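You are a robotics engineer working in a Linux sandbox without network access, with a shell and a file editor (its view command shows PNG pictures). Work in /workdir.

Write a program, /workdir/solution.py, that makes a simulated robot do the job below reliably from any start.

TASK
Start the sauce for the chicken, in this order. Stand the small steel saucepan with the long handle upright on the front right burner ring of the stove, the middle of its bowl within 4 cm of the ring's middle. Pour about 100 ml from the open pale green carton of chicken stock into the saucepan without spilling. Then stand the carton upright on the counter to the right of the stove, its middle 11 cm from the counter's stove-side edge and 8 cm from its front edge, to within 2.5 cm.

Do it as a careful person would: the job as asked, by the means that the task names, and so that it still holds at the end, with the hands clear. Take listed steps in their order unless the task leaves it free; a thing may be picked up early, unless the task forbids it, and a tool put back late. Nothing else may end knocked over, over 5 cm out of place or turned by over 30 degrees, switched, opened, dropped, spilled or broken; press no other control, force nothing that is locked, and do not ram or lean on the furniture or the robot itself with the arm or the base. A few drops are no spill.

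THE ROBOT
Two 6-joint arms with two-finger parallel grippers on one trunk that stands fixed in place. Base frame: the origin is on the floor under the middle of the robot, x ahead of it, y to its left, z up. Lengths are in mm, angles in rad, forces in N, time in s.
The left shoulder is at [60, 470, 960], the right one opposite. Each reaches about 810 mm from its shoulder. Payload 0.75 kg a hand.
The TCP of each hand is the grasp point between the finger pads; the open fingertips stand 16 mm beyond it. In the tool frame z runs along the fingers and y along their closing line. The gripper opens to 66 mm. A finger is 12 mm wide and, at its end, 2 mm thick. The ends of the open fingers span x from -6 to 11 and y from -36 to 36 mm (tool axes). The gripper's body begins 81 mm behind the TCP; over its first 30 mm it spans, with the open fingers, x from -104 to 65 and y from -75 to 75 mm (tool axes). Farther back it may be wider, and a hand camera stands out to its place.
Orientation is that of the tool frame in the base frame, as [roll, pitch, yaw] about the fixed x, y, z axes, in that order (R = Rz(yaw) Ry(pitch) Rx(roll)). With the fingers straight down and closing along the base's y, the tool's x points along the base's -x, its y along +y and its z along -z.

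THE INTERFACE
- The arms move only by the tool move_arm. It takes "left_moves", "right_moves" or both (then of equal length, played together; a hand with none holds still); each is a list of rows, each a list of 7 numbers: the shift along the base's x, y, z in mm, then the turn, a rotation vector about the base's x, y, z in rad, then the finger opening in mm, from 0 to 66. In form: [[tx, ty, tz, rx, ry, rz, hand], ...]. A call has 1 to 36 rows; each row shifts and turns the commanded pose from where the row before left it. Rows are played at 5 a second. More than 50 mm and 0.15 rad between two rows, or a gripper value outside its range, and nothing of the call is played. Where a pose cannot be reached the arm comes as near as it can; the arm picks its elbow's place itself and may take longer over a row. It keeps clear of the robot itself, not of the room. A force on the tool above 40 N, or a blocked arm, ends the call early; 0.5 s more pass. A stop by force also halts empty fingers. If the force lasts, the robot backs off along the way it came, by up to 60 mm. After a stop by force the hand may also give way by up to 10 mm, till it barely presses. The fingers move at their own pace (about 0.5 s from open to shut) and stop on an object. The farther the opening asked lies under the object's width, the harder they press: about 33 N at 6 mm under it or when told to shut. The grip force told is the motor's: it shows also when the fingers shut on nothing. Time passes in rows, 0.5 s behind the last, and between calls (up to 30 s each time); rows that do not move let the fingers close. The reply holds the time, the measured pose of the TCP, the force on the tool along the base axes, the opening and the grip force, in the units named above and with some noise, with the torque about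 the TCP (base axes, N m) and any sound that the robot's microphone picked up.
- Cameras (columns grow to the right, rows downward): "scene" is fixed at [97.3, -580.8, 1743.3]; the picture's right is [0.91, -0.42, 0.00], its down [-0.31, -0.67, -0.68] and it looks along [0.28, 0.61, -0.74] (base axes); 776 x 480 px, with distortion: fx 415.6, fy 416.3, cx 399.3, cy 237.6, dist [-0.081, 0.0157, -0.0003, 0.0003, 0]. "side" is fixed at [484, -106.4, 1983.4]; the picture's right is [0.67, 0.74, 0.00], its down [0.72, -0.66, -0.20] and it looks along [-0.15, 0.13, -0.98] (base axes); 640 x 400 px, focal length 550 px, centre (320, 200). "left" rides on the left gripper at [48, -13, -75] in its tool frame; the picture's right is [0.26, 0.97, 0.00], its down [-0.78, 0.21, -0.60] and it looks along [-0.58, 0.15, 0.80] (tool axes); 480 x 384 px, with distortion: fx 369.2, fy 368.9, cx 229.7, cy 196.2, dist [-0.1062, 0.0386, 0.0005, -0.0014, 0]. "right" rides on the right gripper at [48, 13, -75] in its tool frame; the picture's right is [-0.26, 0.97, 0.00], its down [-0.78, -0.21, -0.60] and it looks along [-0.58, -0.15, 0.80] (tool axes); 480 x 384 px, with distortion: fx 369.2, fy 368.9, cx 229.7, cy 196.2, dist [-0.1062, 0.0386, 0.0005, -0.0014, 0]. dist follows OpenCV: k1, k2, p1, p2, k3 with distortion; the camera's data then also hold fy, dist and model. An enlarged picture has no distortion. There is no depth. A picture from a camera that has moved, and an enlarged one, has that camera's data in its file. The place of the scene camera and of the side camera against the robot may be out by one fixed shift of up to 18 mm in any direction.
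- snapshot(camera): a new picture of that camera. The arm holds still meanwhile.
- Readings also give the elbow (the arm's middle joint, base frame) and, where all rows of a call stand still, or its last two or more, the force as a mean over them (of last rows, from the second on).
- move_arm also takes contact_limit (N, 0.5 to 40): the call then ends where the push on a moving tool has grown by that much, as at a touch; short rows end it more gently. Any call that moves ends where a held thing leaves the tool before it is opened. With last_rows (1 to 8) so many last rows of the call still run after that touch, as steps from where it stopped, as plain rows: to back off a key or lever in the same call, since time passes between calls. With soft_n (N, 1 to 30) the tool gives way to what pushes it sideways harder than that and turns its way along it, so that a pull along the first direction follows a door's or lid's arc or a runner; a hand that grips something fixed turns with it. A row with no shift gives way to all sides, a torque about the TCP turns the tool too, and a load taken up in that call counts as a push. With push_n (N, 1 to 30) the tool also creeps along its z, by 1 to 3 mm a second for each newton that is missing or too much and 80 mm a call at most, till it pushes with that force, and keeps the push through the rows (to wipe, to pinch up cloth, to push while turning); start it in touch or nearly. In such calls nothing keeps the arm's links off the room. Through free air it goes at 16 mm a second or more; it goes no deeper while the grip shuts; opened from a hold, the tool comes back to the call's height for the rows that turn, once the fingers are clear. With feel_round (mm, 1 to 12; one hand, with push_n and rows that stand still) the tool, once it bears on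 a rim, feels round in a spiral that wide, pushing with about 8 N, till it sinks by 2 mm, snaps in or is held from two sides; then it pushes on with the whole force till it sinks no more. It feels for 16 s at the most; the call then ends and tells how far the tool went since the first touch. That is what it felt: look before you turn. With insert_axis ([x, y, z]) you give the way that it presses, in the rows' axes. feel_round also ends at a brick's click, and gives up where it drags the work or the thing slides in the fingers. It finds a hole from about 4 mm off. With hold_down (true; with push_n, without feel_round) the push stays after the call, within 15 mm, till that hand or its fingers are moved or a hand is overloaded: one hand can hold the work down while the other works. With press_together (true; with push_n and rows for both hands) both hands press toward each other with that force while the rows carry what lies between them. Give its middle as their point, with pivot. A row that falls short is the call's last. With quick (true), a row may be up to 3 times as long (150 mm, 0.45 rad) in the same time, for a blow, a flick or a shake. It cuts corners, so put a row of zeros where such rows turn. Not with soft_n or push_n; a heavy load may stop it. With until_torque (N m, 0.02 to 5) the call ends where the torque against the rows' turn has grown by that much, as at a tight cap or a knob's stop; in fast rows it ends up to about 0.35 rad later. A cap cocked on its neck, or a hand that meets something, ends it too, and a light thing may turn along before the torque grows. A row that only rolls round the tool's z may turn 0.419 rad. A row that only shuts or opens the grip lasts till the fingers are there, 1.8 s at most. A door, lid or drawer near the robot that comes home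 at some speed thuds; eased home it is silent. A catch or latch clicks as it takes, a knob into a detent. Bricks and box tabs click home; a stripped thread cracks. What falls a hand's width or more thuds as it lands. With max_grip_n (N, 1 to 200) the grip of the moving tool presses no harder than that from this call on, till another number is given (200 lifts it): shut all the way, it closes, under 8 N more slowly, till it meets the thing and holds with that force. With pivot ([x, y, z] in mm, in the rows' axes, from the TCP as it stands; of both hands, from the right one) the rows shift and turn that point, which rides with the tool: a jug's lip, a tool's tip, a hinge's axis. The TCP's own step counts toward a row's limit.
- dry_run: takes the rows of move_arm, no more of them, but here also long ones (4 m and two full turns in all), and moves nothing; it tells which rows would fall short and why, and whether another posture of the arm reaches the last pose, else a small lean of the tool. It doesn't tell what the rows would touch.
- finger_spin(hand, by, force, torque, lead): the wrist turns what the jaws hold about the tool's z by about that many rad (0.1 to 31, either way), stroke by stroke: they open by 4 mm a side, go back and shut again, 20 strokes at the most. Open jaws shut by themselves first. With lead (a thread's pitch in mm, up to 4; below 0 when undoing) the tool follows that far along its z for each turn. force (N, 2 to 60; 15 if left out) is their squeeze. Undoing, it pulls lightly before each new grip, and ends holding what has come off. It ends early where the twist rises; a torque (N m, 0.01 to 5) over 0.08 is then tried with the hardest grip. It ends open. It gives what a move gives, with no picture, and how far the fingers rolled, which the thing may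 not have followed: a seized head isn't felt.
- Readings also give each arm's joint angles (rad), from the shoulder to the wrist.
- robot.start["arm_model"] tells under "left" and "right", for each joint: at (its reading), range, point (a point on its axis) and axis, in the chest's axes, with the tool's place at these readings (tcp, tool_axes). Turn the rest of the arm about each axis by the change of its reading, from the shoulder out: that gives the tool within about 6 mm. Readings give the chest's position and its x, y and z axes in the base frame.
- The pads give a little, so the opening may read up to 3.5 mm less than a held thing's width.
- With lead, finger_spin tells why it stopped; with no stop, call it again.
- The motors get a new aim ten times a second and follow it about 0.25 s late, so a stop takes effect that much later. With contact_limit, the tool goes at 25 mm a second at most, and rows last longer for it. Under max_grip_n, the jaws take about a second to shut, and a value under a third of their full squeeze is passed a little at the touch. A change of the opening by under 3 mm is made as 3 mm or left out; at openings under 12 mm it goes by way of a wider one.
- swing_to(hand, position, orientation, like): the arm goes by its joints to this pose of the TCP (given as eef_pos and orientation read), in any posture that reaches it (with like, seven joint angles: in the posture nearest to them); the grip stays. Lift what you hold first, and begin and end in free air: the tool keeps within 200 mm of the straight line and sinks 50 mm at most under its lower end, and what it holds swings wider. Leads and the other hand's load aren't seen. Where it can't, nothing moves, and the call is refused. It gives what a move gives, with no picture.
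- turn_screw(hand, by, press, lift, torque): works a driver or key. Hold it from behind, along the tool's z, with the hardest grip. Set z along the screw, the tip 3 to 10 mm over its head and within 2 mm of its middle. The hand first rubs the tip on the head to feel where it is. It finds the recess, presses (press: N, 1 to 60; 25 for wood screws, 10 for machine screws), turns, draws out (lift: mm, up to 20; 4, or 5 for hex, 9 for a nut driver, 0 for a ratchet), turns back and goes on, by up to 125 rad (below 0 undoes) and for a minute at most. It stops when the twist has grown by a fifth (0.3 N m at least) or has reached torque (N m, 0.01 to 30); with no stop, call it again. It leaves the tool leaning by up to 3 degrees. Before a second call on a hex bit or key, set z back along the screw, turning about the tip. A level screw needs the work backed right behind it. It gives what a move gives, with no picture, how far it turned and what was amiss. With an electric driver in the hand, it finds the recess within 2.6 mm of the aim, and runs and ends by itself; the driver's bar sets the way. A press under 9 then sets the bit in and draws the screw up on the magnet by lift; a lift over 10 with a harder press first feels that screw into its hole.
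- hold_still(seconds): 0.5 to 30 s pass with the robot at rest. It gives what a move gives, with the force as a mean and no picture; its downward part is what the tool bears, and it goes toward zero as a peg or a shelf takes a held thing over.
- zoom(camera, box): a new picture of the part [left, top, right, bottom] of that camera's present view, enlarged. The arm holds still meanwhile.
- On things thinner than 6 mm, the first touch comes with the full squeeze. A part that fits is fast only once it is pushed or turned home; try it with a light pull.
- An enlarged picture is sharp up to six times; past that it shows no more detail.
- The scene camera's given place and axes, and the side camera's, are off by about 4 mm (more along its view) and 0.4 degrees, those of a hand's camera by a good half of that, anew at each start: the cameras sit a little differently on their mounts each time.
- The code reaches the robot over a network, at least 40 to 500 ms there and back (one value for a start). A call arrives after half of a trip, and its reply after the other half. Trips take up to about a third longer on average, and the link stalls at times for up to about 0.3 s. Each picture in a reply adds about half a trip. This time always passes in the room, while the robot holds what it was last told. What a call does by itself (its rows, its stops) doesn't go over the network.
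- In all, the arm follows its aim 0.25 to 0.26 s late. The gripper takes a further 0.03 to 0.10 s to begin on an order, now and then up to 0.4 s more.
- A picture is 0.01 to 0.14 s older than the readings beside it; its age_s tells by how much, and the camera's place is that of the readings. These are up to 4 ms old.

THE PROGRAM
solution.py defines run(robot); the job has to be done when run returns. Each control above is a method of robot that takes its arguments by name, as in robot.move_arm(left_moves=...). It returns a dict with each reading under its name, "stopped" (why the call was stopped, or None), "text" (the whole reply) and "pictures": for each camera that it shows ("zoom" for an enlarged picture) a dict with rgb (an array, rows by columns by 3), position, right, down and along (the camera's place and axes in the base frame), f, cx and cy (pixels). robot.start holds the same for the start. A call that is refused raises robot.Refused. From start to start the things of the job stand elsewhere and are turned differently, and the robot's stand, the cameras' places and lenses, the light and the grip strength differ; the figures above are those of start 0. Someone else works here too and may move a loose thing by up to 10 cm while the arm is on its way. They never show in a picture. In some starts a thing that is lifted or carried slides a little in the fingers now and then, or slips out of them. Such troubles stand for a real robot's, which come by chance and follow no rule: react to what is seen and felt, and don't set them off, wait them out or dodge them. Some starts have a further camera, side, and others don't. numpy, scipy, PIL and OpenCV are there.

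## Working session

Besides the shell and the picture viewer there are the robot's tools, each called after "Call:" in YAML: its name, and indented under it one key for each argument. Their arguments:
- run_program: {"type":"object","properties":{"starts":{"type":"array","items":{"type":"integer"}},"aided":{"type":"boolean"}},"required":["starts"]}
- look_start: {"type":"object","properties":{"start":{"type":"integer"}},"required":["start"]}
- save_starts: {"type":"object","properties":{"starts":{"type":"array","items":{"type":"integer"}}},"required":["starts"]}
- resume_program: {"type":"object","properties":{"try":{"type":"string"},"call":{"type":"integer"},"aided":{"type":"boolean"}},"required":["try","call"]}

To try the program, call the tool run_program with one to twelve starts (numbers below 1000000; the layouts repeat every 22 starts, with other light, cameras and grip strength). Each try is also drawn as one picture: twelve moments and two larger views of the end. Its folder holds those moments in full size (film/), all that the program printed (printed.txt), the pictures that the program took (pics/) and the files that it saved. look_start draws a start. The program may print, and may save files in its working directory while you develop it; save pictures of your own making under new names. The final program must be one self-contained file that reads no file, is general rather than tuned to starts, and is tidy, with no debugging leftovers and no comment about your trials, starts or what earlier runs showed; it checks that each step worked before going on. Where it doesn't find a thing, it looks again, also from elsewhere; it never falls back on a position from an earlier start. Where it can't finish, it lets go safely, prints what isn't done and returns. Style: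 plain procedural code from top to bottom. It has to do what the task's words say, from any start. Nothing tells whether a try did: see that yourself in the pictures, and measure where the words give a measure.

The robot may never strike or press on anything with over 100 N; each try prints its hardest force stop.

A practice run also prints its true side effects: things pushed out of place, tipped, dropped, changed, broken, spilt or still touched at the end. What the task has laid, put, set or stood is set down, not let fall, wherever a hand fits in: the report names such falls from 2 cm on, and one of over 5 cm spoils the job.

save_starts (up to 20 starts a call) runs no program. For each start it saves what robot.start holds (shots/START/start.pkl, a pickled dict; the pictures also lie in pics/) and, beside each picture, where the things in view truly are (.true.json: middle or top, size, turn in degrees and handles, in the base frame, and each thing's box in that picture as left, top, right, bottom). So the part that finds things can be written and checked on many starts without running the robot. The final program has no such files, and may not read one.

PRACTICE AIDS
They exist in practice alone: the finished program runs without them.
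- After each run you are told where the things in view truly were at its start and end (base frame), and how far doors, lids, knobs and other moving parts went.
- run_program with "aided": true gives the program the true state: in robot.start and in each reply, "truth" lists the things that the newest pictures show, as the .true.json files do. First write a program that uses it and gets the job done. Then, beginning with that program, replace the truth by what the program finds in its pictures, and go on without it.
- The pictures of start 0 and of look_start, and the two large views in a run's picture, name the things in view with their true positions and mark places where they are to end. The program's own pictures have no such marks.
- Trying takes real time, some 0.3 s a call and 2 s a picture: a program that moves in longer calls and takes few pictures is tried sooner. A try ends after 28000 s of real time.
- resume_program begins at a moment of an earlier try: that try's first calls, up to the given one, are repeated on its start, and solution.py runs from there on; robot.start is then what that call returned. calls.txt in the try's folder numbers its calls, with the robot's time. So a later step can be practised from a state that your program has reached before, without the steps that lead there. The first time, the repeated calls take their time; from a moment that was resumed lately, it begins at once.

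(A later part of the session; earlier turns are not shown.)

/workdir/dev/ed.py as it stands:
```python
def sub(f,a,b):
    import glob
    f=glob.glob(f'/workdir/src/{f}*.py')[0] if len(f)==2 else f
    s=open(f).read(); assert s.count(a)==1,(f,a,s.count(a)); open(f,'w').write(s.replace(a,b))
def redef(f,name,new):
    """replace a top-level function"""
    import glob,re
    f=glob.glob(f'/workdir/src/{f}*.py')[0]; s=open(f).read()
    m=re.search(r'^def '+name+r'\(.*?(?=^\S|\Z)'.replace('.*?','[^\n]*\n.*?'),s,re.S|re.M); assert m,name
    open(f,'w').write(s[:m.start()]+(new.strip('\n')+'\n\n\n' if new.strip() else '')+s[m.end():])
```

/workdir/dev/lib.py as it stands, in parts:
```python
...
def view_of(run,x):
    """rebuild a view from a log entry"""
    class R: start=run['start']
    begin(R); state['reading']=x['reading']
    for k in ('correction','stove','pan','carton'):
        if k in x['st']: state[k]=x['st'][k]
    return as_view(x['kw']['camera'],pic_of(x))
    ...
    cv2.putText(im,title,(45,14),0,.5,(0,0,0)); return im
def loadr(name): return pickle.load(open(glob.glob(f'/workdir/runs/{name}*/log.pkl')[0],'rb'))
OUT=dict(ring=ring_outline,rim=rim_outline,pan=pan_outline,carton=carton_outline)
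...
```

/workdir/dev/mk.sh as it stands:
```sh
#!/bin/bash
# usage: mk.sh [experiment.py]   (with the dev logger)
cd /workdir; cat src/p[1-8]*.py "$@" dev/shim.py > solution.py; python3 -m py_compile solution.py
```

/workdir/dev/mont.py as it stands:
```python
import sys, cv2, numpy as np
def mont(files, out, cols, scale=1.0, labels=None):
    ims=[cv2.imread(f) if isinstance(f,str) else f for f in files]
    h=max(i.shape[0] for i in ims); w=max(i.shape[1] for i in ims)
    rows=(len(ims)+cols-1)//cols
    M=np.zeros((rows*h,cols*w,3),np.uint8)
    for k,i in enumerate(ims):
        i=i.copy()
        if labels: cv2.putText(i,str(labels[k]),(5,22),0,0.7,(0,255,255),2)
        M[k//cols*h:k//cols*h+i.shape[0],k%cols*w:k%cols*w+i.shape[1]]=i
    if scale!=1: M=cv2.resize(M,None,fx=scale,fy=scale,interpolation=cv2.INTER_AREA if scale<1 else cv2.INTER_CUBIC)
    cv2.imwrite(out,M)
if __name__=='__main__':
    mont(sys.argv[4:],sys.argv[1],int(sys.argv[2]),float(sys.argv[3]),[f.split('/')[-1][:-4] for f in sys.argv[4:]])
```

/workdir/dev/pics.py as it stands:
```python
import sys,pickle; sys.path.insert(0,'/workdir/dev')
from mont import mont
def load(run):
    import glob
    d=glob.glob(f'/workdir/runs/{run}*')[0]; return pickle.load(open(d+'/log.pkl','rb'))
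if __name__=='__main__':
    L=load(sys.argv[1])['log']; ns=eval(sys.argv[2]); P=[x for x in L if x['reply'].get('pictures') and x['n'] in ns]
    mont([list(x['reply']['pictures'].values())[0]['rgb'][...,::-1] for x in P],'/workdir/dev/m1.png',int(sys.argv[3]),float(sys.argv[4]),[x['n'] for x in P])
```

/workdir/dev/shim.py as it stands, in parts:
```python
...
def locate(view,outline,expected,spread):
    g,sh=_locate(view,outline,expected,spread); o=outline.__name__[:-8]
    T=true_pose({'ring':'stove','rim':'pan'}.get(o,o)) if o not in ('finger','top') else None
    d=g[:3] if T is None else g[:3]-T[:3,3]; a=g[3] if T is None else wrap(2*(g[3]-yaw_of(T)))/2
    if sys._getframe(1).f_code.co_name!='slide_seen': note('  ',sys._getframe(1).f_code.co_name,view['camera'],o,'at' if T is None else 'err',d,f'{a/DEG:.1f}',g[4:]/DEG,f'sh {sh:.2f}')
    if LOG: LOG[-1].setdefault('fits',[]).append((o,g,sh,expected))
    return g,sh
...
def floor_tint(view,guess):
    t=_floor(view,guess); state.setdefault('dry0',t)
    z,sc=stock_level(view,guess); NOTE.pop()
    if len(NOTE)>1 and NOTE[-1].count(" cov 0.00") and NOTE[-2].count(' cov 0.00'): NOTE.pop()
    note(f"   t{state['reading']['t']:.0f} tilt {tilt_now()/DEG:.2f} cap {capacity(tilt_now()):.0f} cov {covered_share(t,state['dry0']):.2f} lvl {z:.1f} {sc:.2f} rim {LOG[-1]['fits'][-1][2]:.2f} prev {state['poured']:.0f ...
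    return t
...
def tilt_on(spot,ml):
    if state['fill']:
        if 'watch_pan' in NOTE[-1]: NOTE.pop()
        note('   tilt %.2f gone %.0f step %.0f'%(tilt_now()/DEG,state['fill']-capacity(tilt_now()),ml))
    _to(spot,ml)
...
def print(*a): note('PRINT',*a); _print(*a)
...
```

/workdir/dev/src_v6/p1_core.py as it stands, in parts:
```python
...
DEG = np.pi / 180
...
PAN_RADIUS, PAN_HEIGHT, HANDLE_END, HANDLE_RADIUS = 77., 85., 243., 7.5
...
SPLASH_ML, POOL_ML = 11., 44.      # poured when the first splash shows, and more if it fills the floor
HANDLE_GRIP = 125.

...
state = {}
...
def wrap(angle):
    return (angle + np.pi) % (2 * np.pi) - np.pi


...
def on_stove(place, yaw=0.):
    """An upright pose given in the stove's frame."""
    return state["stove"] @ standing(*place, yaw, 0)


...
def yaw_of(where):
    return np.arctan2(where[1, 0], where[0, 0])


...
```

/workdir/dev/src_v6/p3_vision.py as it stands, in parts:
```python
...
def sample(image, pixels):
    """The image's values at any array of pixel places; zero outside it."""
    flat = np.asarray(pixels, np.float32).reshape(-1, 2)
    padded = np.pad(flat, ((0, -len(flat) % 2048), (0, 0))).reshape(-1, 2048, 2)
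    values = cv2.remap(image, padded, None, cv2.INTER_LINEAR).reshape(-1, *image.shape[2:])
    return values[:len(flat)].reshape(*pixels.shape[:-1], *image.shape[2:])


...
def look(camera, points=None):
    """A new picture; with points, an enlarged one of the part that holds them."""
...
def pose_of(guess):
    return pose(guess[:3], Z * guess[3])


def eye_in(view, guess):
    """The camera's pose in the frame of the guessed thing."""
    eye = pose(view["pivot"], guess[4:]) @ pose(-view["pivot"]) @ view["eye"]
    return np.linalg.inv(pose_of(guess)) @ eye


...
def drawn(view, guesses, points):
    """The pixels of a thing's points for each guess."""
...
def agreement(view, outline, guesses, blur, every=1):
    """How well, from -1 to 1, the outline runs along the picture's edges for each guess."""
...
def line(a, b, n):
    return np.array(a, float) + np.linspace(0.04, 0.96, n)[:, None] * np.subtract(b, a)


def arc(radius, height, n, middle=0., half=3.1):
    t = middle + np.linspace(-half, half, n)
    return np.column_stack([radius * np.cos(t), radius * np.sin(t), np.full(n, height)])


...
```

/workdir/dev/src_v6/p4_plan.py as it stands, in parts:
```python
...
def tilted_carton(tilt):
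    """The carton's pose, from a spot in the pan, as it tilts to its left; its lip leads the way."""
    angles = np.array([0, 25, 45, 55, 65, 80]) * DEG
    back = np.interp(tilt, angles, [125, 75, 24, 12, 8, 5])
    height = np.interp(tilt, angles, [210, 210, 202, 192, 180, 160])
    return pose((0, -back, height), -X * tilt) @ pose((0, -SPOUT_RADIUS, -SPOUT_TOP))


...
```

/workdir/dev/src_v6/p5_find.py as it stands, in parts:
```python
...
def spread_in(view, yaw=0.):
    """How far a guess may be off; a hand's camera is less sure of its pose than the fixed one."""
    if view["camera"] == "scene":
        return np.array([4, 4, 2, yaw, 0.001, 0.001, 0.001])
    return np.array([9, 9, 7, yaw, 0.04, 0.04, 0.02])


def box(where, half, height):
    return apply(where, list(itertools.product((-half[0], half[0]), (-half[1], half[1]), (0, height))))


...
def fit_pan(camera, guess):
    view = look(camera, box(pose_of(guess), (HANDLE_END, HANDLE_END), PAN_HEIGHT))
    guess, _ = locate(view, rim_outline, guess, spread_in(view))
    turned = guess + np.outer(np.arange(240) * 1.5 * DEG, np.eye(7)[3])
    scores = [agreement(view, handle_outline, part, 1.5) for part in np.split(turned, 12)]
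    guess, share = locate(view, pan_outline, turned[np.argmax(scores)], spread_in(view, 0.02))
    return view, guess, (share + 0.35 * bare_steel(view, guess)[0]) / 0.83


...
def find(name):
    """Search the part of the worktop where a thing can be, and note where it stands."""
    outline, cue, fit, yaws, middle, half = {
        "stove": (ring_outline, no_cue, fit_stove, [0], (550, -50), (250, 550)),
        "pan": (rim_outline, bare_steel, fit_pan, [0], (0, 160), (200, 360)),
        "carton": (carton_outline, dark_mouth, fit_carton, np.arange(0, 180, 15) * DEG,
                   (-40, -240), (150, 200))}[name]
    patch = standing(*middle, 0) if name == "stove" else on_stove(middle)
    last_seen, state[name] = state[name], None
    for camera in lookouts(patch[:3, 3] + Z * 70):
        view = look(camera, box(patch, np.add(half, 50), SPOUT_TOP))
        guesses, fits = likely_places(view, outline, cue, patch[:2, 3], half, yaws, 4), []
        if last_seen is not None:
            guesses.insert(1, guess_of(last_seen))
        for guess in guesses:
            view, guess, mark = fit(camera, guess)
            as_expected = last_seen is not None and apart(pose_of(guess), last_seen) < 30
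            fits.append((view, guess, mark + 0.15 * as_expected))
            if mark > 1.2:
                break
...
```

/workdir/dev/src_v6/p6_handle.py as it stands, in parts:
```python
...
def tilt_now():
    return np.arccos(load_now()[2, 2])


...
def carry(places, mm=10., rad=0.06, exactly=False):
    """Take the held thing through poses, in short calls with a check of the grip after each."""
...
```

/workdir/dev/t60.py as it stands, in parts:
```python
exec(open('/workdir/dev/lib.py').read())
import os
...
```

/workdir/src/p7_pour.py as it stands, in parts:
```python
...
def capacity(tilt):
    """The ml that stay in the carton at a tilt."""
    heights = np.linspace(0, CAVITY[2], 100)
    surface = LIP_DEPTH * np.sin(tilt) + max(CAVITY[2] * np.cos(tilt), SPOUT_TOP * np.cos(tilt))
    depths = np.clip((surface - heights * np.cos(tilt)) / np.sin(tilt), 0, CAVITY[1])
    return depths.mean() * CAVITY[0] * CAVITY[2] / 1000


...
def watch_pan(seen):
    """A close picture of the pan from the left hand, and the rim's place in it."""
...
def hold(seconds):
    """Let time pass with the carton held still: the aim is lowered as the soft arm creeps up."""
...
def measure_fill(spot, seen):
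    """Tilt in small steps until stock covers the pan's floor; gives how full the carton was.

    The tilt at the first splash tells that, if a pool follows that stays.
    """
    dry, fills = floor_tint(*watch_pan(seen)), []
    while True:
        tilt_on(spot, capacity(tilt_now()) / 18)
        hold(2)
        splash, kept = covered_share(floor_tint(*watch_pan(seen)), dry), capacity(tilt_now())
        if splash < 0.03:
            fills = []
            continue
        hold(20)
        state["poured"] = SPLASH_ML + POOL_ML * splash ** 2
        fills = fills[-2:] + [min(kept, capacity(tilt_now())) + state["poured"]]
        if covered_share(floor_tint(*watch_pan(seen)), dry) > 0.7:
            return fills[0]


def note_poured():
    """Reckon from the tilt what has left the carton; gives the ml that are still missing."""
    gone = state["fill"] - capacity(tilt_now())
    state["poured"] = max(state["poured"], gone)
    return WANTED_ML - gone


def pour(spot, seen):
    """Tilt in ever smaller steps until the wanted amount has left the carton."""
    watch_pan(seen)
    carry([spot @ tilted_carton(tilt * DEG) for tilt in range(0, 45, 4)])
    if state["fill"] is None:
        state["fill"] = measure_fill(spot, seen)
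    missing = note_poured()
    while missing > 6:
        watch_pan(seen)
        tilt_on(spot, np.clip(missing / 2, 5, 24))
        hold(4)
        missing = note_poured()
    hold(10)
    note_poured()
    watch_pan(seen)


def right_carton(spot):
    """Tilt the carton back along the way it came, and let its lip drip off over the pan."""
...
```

View /workdir/dev/m1.png

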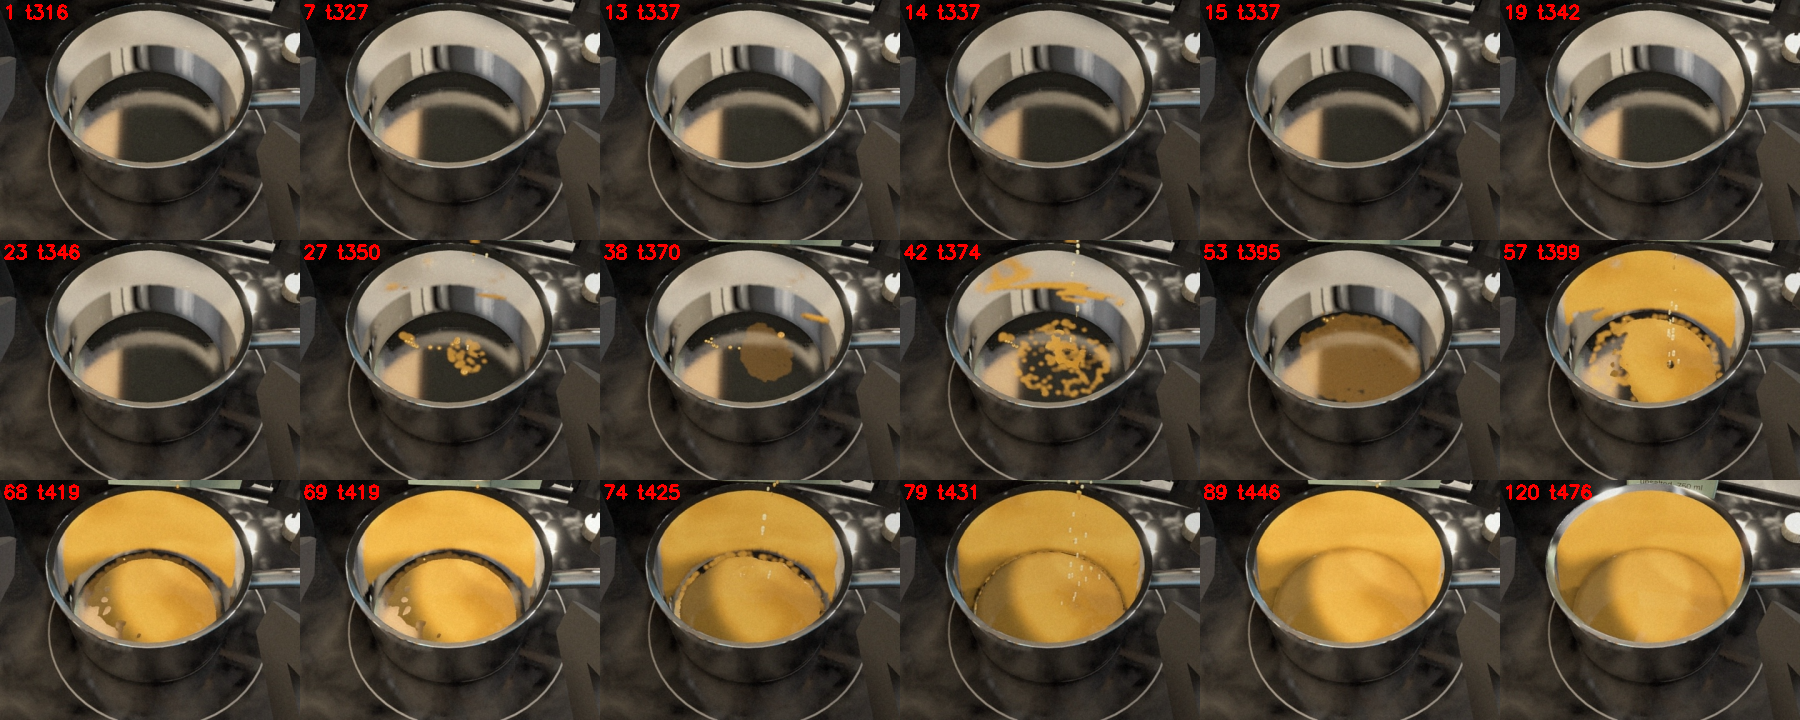

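```bash
cd /workdir && export OMP_NUM_THREADS=1 && cat > dev/t61.py <<'EOF'
# last left zoom of runs, with level marks at 9,12.2,15 mm on the far wall
exec(open('/workdir/dev/lib.py').read())
import os
ims=[]
for nm in sys.argv[1:]:
  for d in sorted(glob.glob(f'/workdir/runs/{nm}*')):
    R=pickle.load(open(d+'/log.pkl','rb'))
    xs=[x for x in R['log'] if x['call']=='zoom' and x['kw']['camera']=='left' and x.get('fits') and x['fits'][-1][0]=='rim']
    if not xs: continue
    x=xs[-1]; v=view_of(R,x); g=x['fits'][-1][1]; eye=eye_in(v,g)[:3,3]
    hs=np.arange(0,30,0.1)[::-1]
    wall=np.array([arc(70.5,z,420,np.arctan2(-eye[1],-eye[0]),0.9) for z in hs])
    im=sample(v['image'],drawn(v,g,wall.reshape(-1,3))[0]).reshape(*wall.shape)
    im=np.ascontiguousarray(np.clip((im-im.mean((0,1)))*2.5+(150,130,90),0,255).astype(np.uint8)[...,::-1])
    for z,t in ((5.8,'0'),(10.6,'75'),(12.2,'100'),(13.8,'125')):
        y=int((29.9-z)*10); cv2.line(im,(0,y),(14,y),(0,0,255),1); cv2.line(im,(405,y),(420,y),(0,0,255),1); cv2.putText(im,t,(16,y+4),0,.4,(0,0,255))
    cv2.putText(im,os.path.basename(d),(3,16),0,.6,(255,0,0),2); ims.append(im)
mont(ims,'/workdir/dev/m1.png',4)
EOF
python3 dev/t61.py 022_start85 020_start46 020_start49 020_start53 020_start62 020_start64 020_start72 020_start73
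```

```text
Traceback (most recent call last):
  File "/workdir/dev/t61.py", line 10, in <module>
    x=xs[-1]; v=view_of(R,x); g=x['fits'][-1][1]; eye=eye_in(v,g)[:3,3]
                ~~~~~~~^^^^^
  File "<string>", line 13, in view_of
  File "<string>", line 1262, in begin
KeyError: 'left'
```

View /workdir/dev/m1.png

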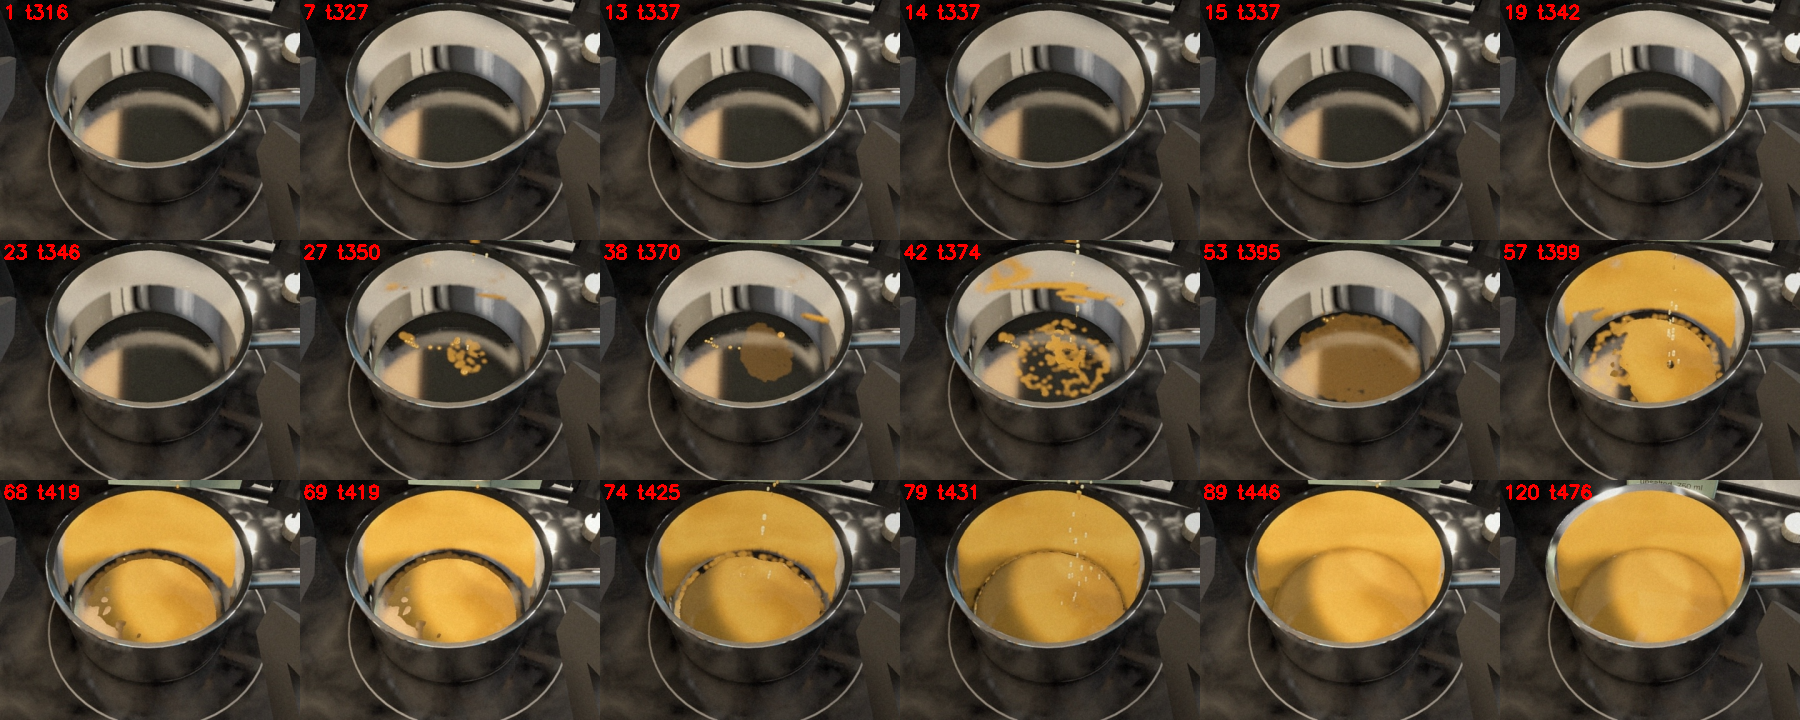

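```bash
cd /workdir && export OMP_NUM_THREADS=1 && sed -i "s|^    xs=\[x for|    if 'left' not in (R['start'].get('pictures') or {}): R['start']=loadr('020_start85')['start']\n    xs=[x for|" dev/t61.py && python3 dev/t61.py 022_start85 020_start46 020_start49 020_start53 020_start62 020_start64 020_start72 020_start73
```

```text
(no output)
```

View /workdir/dev/m1.png

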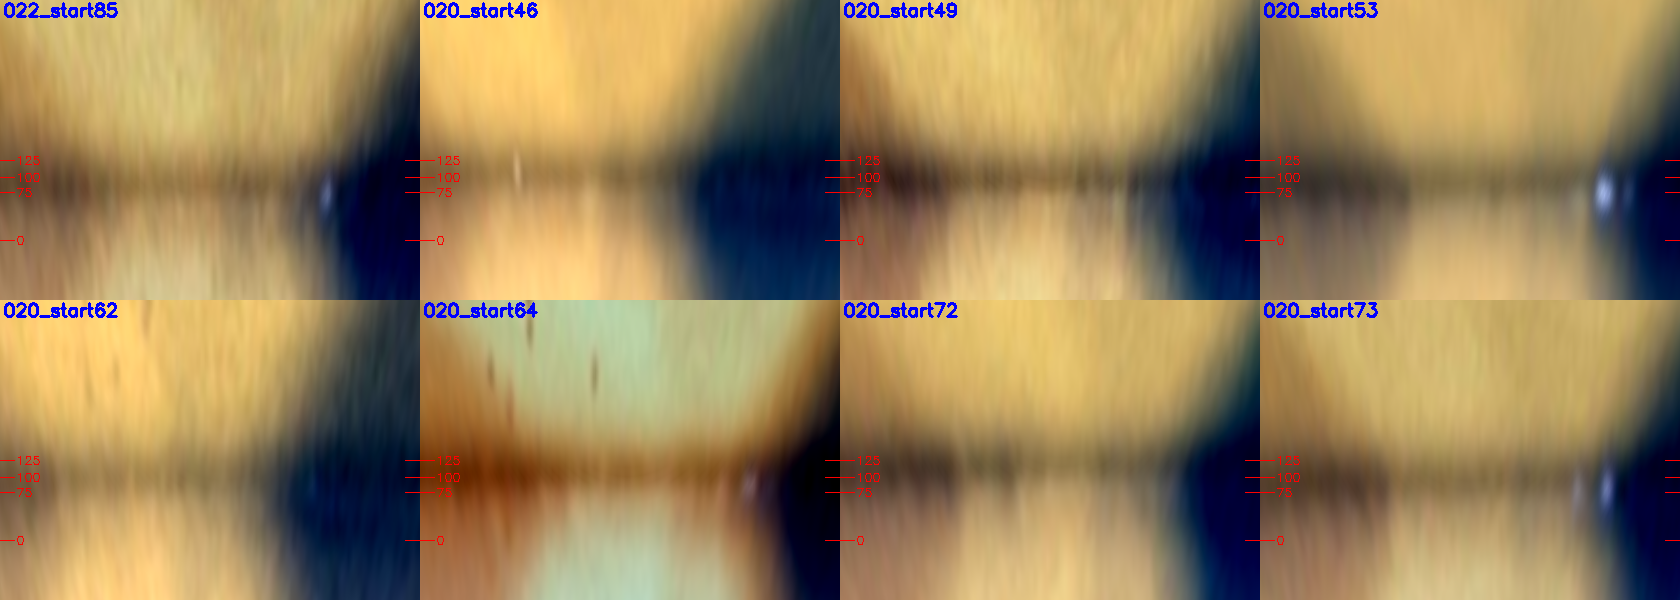

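```bash
cd /workdir && export OMP_NUM_THREADS=1 && grep -n "fit_pan\|FOUND pan\|PRINT" runs/020_start72/notes.txt | cut -c1-170; cat > dev/t62.py <<'EOF'
# margin of the true handle direction in scene fits of the pan
exec(open('/workdir/dev/lib.py').read())
import os
for d in sorted(glob.glob('/workdir/runs/019_*')+glob.glob('/workdir/runs/020_*')):
    R=pickle.load(open(d+'/log.pkl','rb')); out=[]
    for x in R['log']:
        if x.get('fits') and x['tag'] in('fit_pan',) and x['true'] and x['true']['pan'] is not None:
            g=x['fits'][0][1]; T=x['true']['pan']
            if np.linalg.norm(g[:2]-T[:2,3])>25: continue
            v=view_of(R,x); turned=g+np.outer(np.arange(240)*1.5*DEG,np.eye(7)[3])
            s=np.concatenate([agreement(v,handle_outline,p,1.5) for p in np.split(turned,12)])
            near=np.abs(wrap(turned[:,3]-yaw_of(T)))<0.15
            out.append(f"{x['n']}{x['kw']['camera'][0]}:{s[near].max():.2f}/{s[~near].max():.2f}")
    print(os.path.basename(d),' '.join(out),flush=True)
EOF
timeout 550 python3 dev/t62.py
```

```text
6:16    fit_pan scene pan err [-3.8 10.6  8.8] -0.3 [ 0.1 -0.   0. ] sh 0.84 mark 1.39
7:16 FOUND pan [-87.1 146.4] -88 true [-88.9 147.9]
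18:66    fit_pan scene pan err [-7.4 15.6  5.1] 0.2 [0.1 0.  0. ] sh 0.57 mark 1.07
19:67    fit_pan scene pan err [-7.6 17.5  6.6] 0.1 [ 0.1 -0.   0. ] sh 0.60 mark 1.10
20:68    fit_pan scene pan err [-6.7 11.6  1.7] 0.3 [ 0. -0.  0.] sh 0.49 mark 0.98
21:69    fit_pan scene pan err [-7.8 19.4  8.2] -22.0 [ 0.1 -0.   0. ] sh 0.73 mark 1.26
22:69 FOUND pan [-0.6 -6.5] -93 true [  0.3 -12.4]
29:75 PRINT Trouble: there is no way to take the carton for pouring.
30:77    fit_pan scene pan err [-7.6 16.9  6. ] 0.2 [0.1 0.  0. ] sh 0.63 mark 1.14
31:78    fit_pan scene pan err [-7.7 16.7  5.9] 0.2 [0.1 0.  0. ] sh 0.62 mark 1.13
32:79    fit_pan scene pan err [-6.9 13.3  2.9] 0.1 [ 0. -0.  0.] sh 0.49 mark 0.98
33:80    fit_pan scene pan err [-8.  14.   3.7] 0.2 [ 0.  0. -0.] sh 0.56 mark 1.06
34:81    fit_pan scene pan err [ -95.8 -151.4   -1.2] -89.6 [-0. -0.  0.] sh 0.42 mark 0.66
35:81 FOUND pan [-0.5 -7.1] 109 true [  0.3 -12.4]
47:142    fit_pan scene pan err [-7.7 16.6  5.5] 0.2 [0.1 0.  0. ] sh 0.55 mark 1.05
48:143    fit_pan scene pan err [-7.5 15.9  5. ] 0.2 [ 0.1  0.  -0. ] sh 0.51 mark 0.98
49:144    fit_pan scene pan err [-6.7 12.9  2.5] 0.2 [ 0. -0.  0.] sh 0.45 mark 0.91
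50:145    fit_pan scene pan err [  -5.8 -152.3   -1.6] 5.4 [-0.  0. -0.] sh 0.42 mark 0.63
51:146    fit_pan scene pan err [-7.9 13.7  3.2] 0.2 [ 0.  0. -0.] sh 0.47 mark 0.94
52:146 FOUND pan [-0.5 -6.9] 109 true [  0.3 -12.4]
75:400    fit_pan scene pan err [-7.7 16.5  6. ] 0.1 [0.1 0.  0. ] sh 0.67 mark 1.21
76:400 FOUND pan [-0.5 -7.4] 109 true [  0.3 -12.4]
79:402 PRINT Done: about 105 ml are in the pan.
019_start46 16s:0.66/0.17 29s:0.65/0.25 74s:0.66/0.31 75s:0.69/0.31 78s:0.67/0.32 131s:0.67/0.17 132s:0.72/0.18 134s:0.67/0.19 373s:0.67/0.41 374s:0.71/0.41 376s:0.66/0.41 417s:0.67/0.27 418s:0.72/0.28 420s:0.68/0.27 421s:0.68/0.29 467s:0.67/0.18 468s:0.70/0.21 470s:0.67/0.17 522s:0.67/0.17 523s:0.72/0.18 525s:0.67/0.16
019_start49 17s:0.80/0.31 66s:0.75/0.18 67s:0.76/0.18 69s:0.76/0.18 70s:0.74/0.18 114s:0.75/0.16 115s:0.81/0.15 117s:0.77/0.16 118s:0.75/0.14 178s:0.75/0.16 179s:0.82/0.16 181s:0.79/0.17 182s:0.74/0.15 442s:0.76/0.16
019_start55 17s:0.77/0.25 43s:0.70/0.24 91s:0.64/0.45 92s:0.66/0.46 94s:0.63/0.49 157s:0.64/0.12 158s:0.69/0.15 160s:0.64/0.13 415s:0.64/0.12 416s:0.68/0.15 418s:0.63/0.13 419s:0.63/0.12 470s:0.64/0.13 471s:0.69/0.15 473s:0.63/0.14 474s:0.63/0.13
019_start57 16s:0.52/0.19 74s:0.49/0.25 132s:0.48/0.11 368s:0.48/0.11
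019_start62 18s:0.72/0.28 20s:0.71/0.27 67s:0.85/0.23 120s:0.84/0.15 362s:0.84/0.14
019_start63 17s:0.67/0.17 59s:0.53/0.13 112s:0.55/0.16 352s:0.53/0.18
019_start64 16s:0.78/0.28 46s:0.80/0.15 86s:0.73/0.12 143s:0.72/0.13 381s:0.72/0.16
019_start66 16s:0.72/0.28 56s:0.63/0.13 57s:0.62/0.16 109s:0.63/0.17 110s:0.64/0.16 351s:0.60/0.17
019_start67 17s:0.48/0.17 76s:0.51/0.23 77s:0.49/0.24 79s:0.50/0.23 147s:0.50/0.29 148s:0.51/0.30 151s:0.48/0.30 403s:0.51/0.32 404s:0.52/0.33 405s:0.50/0.31 407s:0.51/0.30
019_start69 16s:0.69/0.20 62s:0.79/0.17 119s:0.79/0.17 376s:0.78/0.16
019_start74 17s:0.68/0.31 19s:0.67/0.30 48s:0.63/0.22 76s:0.60/0.23 125s:0.73/0.37 126s:0.69/0.39 128s:0.71/0.37 190s:0.73/0.16 191s:0.72/0.18 194s:0.72/0.13 450s:0.73/0.17 451s:0.73/0.17 453s:0.72/0.13 454s:0.73/0.15
019_start76 18s:0.63/0.28 20s:0.61/0.23 21s:0.63/0.24 34s:0.43/0.24 78s:0.72/0.27 79s:0.70/0.28 127s:0.71/0.26 128s:0.71/0.22 378s:0.71/0.22 379s:0.72/0.23
020_start46 16s:0.66/0.17 64s:0.62/0.34 65s:0.70/0.36 121s:0.62/0.18 122s:0.71/0.20 389s:0.63/0.18 390s:0.70/0.19 393s:0.67/0.22
020_start49 17s:0.80/0.31 30s:0.77/0.31 78s:0.71/0.18 130s:0.71/0.16 131s:0.78/0.17 133s:0.75/0.15 134s:0.78/0.14 396s:0.71/0.15
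020_start53 17s:0.45/0.18 60s:0.54/0.33 61s:0.50/0.30 114s:0.54/0.07 115s:0.52/0.07 350s:0.54/0.08
020_start57 16s:0.52/0.19 78s:0.60/0.23 79s:0.59/0.23 81s:0.57/0.22 82s:0.59/0.24 138s:0.60/0.09 139s:0.59/0.10 141s:0.59/0.10 142s:0.58/0.10 390s:0.59/0.10 391s:0.59/0.11
020_start62 18s:0.72/0.28 67s:0.85/0.20 127s:0.84/0.16 370s:0.82/0.15
020_start64 16s:0.78/0.28 48s:0.52/0.14 87s:0.61/0.11 147s:0.61/0.13 380s:0.55/0.15
020_start72 16s:0.53/0.24 66s:0.54/0.48 67s:0.59/0.56 68s:0.60/0.48 69s:0.49/0.54 77s:0.54/0.51 78s:0.54/0.50 79s:0.58/0.46 80s:0.55/0.47 142s:0.55/0.16 143s:0.62/0.18 144s:0.60/0.15 146s:0.56/0.16 400s:0.53/0.30
020_start73 16s:0.65/0.18 55s:0.51/0.11 108s:0.54/0.19 344s:0.51/0.22
020_start74 17s:0.68/0.31 19s:0.67/0.30 49s:0.66/0.24 100s:0.69/0.36 101s:0.73/0.38 103s:0.72/0.35 166s:0.69/0.18 167s:0.73/0.18 169s:0.71/0.17 438s:0.69/0.17 439s:0.73/0.19 441s:0.71/0.17 442s:0.70/0.16
020_start75 16s:0.50/0.22 59s:0.57/0.26 60s:0.58/0.25 121s:0.58/0.14 372s:0.56/0.14
020_start84 18s:0.61/0.16 64s:0.60/0.43 65s:0.63/0.43 66s:0.62/0.42 129s:0.59/0.23 130s:0.61/0.22 131s:0.59/0.22 133s:0.59/0.23 379s:0.60/0.18
020_start85 17s:0.60/0.21 60s:0.53/0.22 108s:0.50/0.12 349s:0.50/0.12
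```

```bash
cd /workdir && cat > /tmp/ed2.py <<'EOF'
exec(open('/workdir/dev/ed.py').read())
redef('p7','covered_share','''
def covered_share(seen, dry):
    """The share of the floor that is now clearly yellower than what it mirrored when dry."""
    tint = floor_tint(*watch_pan(seen))
    wet = np.clip(cv2.dilate(np.nan_to_num(dry), np.ones((5, 5))) + 0.2, 0.42, 0.54)
    return (tint > wet)[np.isfinite(tint)].mean()
''')
sub('p7','splash, kept = covered_share(floor_tint(*watch_pan(seen)), dry), capacity(tilt_now())','splash, kept = covered_share(seen, dry), capacity(tilt_now())')
sub('p7','if covered_share(floor_tint(*watch_pan(seen)), dry) > 0.7:','if covered_share(seen, dry) > POOLED:')
redef('p7','pour','''
def pour(spot, seen):
    """Tilt in ever smaller steps until the wanted amount has left the carton.

    The reckoning starts anew if it runs ahead of the pool in the pan.
    """
    watch_pan(seen)
    carry([spot @ tilted_carton(tilt * DEG) for tilt in range(0, 45, 4)])
    if state["fill"] is None:
        state["fill"] = measure_fill(spot, seen)
    missing = note_poured()
    while missing > 6:
        tilt_on(spot, np.clip(missing / 2, 5, 24))
        hold(4 if missing > 25 else 12)
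        if covered_share(seen, np.zeros((61, 61))) < POOLED and note_poured() < 30:
            state.update(fill=capacity(tilt_now()) + 20, poured=20)
        missing = note_poured()
''')
sub('p1','HANDLE_GRIP = 125.','POOLED = 0.7                       # the share of the floor that a pool covers\nHANDLE_GRIP = 125.')
sub('p5','''    view = look(camera, box(pose_of(guess), (HANDLE_END, HANDLE_END), PAN_HEIGHT))
    guess, _ = locate(view, rim_outline, guess, spread_in(view))
    turned = guess + np.outer(np.arange(240) * 1.5 * DEG, np.eye(7)[3])
    scores = [agreement(view, handle_outline, part, 1.5) for part in np.split(turned, 12)]
    guess, share = locate(view, pan_outline, turned[np.argmax(scores)], spread_in(view, 0.02))
''','''    """The handle is sought all round the rim, with a leaning towards where the guess has it."""
    view = look(camera, box(pose_of(guess), (HANDLE_END, HANDLE_END), PAN_HEIGHT))
    guess, _ = locate(view, rim_outline, guess, spread_in(view))
    turns = np.arange(240) * 1.5 * DEG
    turned = guess + np.outer(turns, np.eye(7)[3])
    scores = np.concatenate([agreement(view, handle_outline, part, 1.5) for part in np.split(turned, 12)])
    best = np.argmax(scores + 0.13 * (np.cos(turns) > 0.95))
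    guess, share = locate(view, pan_outline, turned[best], spread_in(view, 0.02))
''')
sub('p5','''    outline, cue, fit, yaws, middle, half = {
''','''    last_seen, state[name] = state[name], None
    last_yaw = 0 if last_seen is None else yaw_of(last_seen)
    outline, cue, fit, yaws, middle, half = {
''')
sub('p5','(rim_outline, bare_steel, fit_pan, [0],','(rim_outline, bare_steel, fit_pan, [last_yaw],')
sub('p5','''on_stove(middle)
    last_seen, state[name] = state[name], None
''','''on_stove(middle)
''')
sub('/workdir/dev/shim.py',"cov {covered_share(t,state['dry0']):.2f}","cov {(t>np.clip(cv2.dilate(np.nan_to_num(state['dry0']),np.ones((5,5)))+0.2,0.42,0.54))[np.isfinite(t)].mean():.2f}")
EOF
python3 /tmp/ed2.py && bash dev/mk.sh && awk 'length>100{print FILENAME": "FNR": "length}' src/*.py | wc -l; awk 'length>105{print FILENAME": "FNR": "length}' src/*.py
```

```text
19
src/p3_vision.py: 103: 111
src/p5_find.py: 52: 106
```

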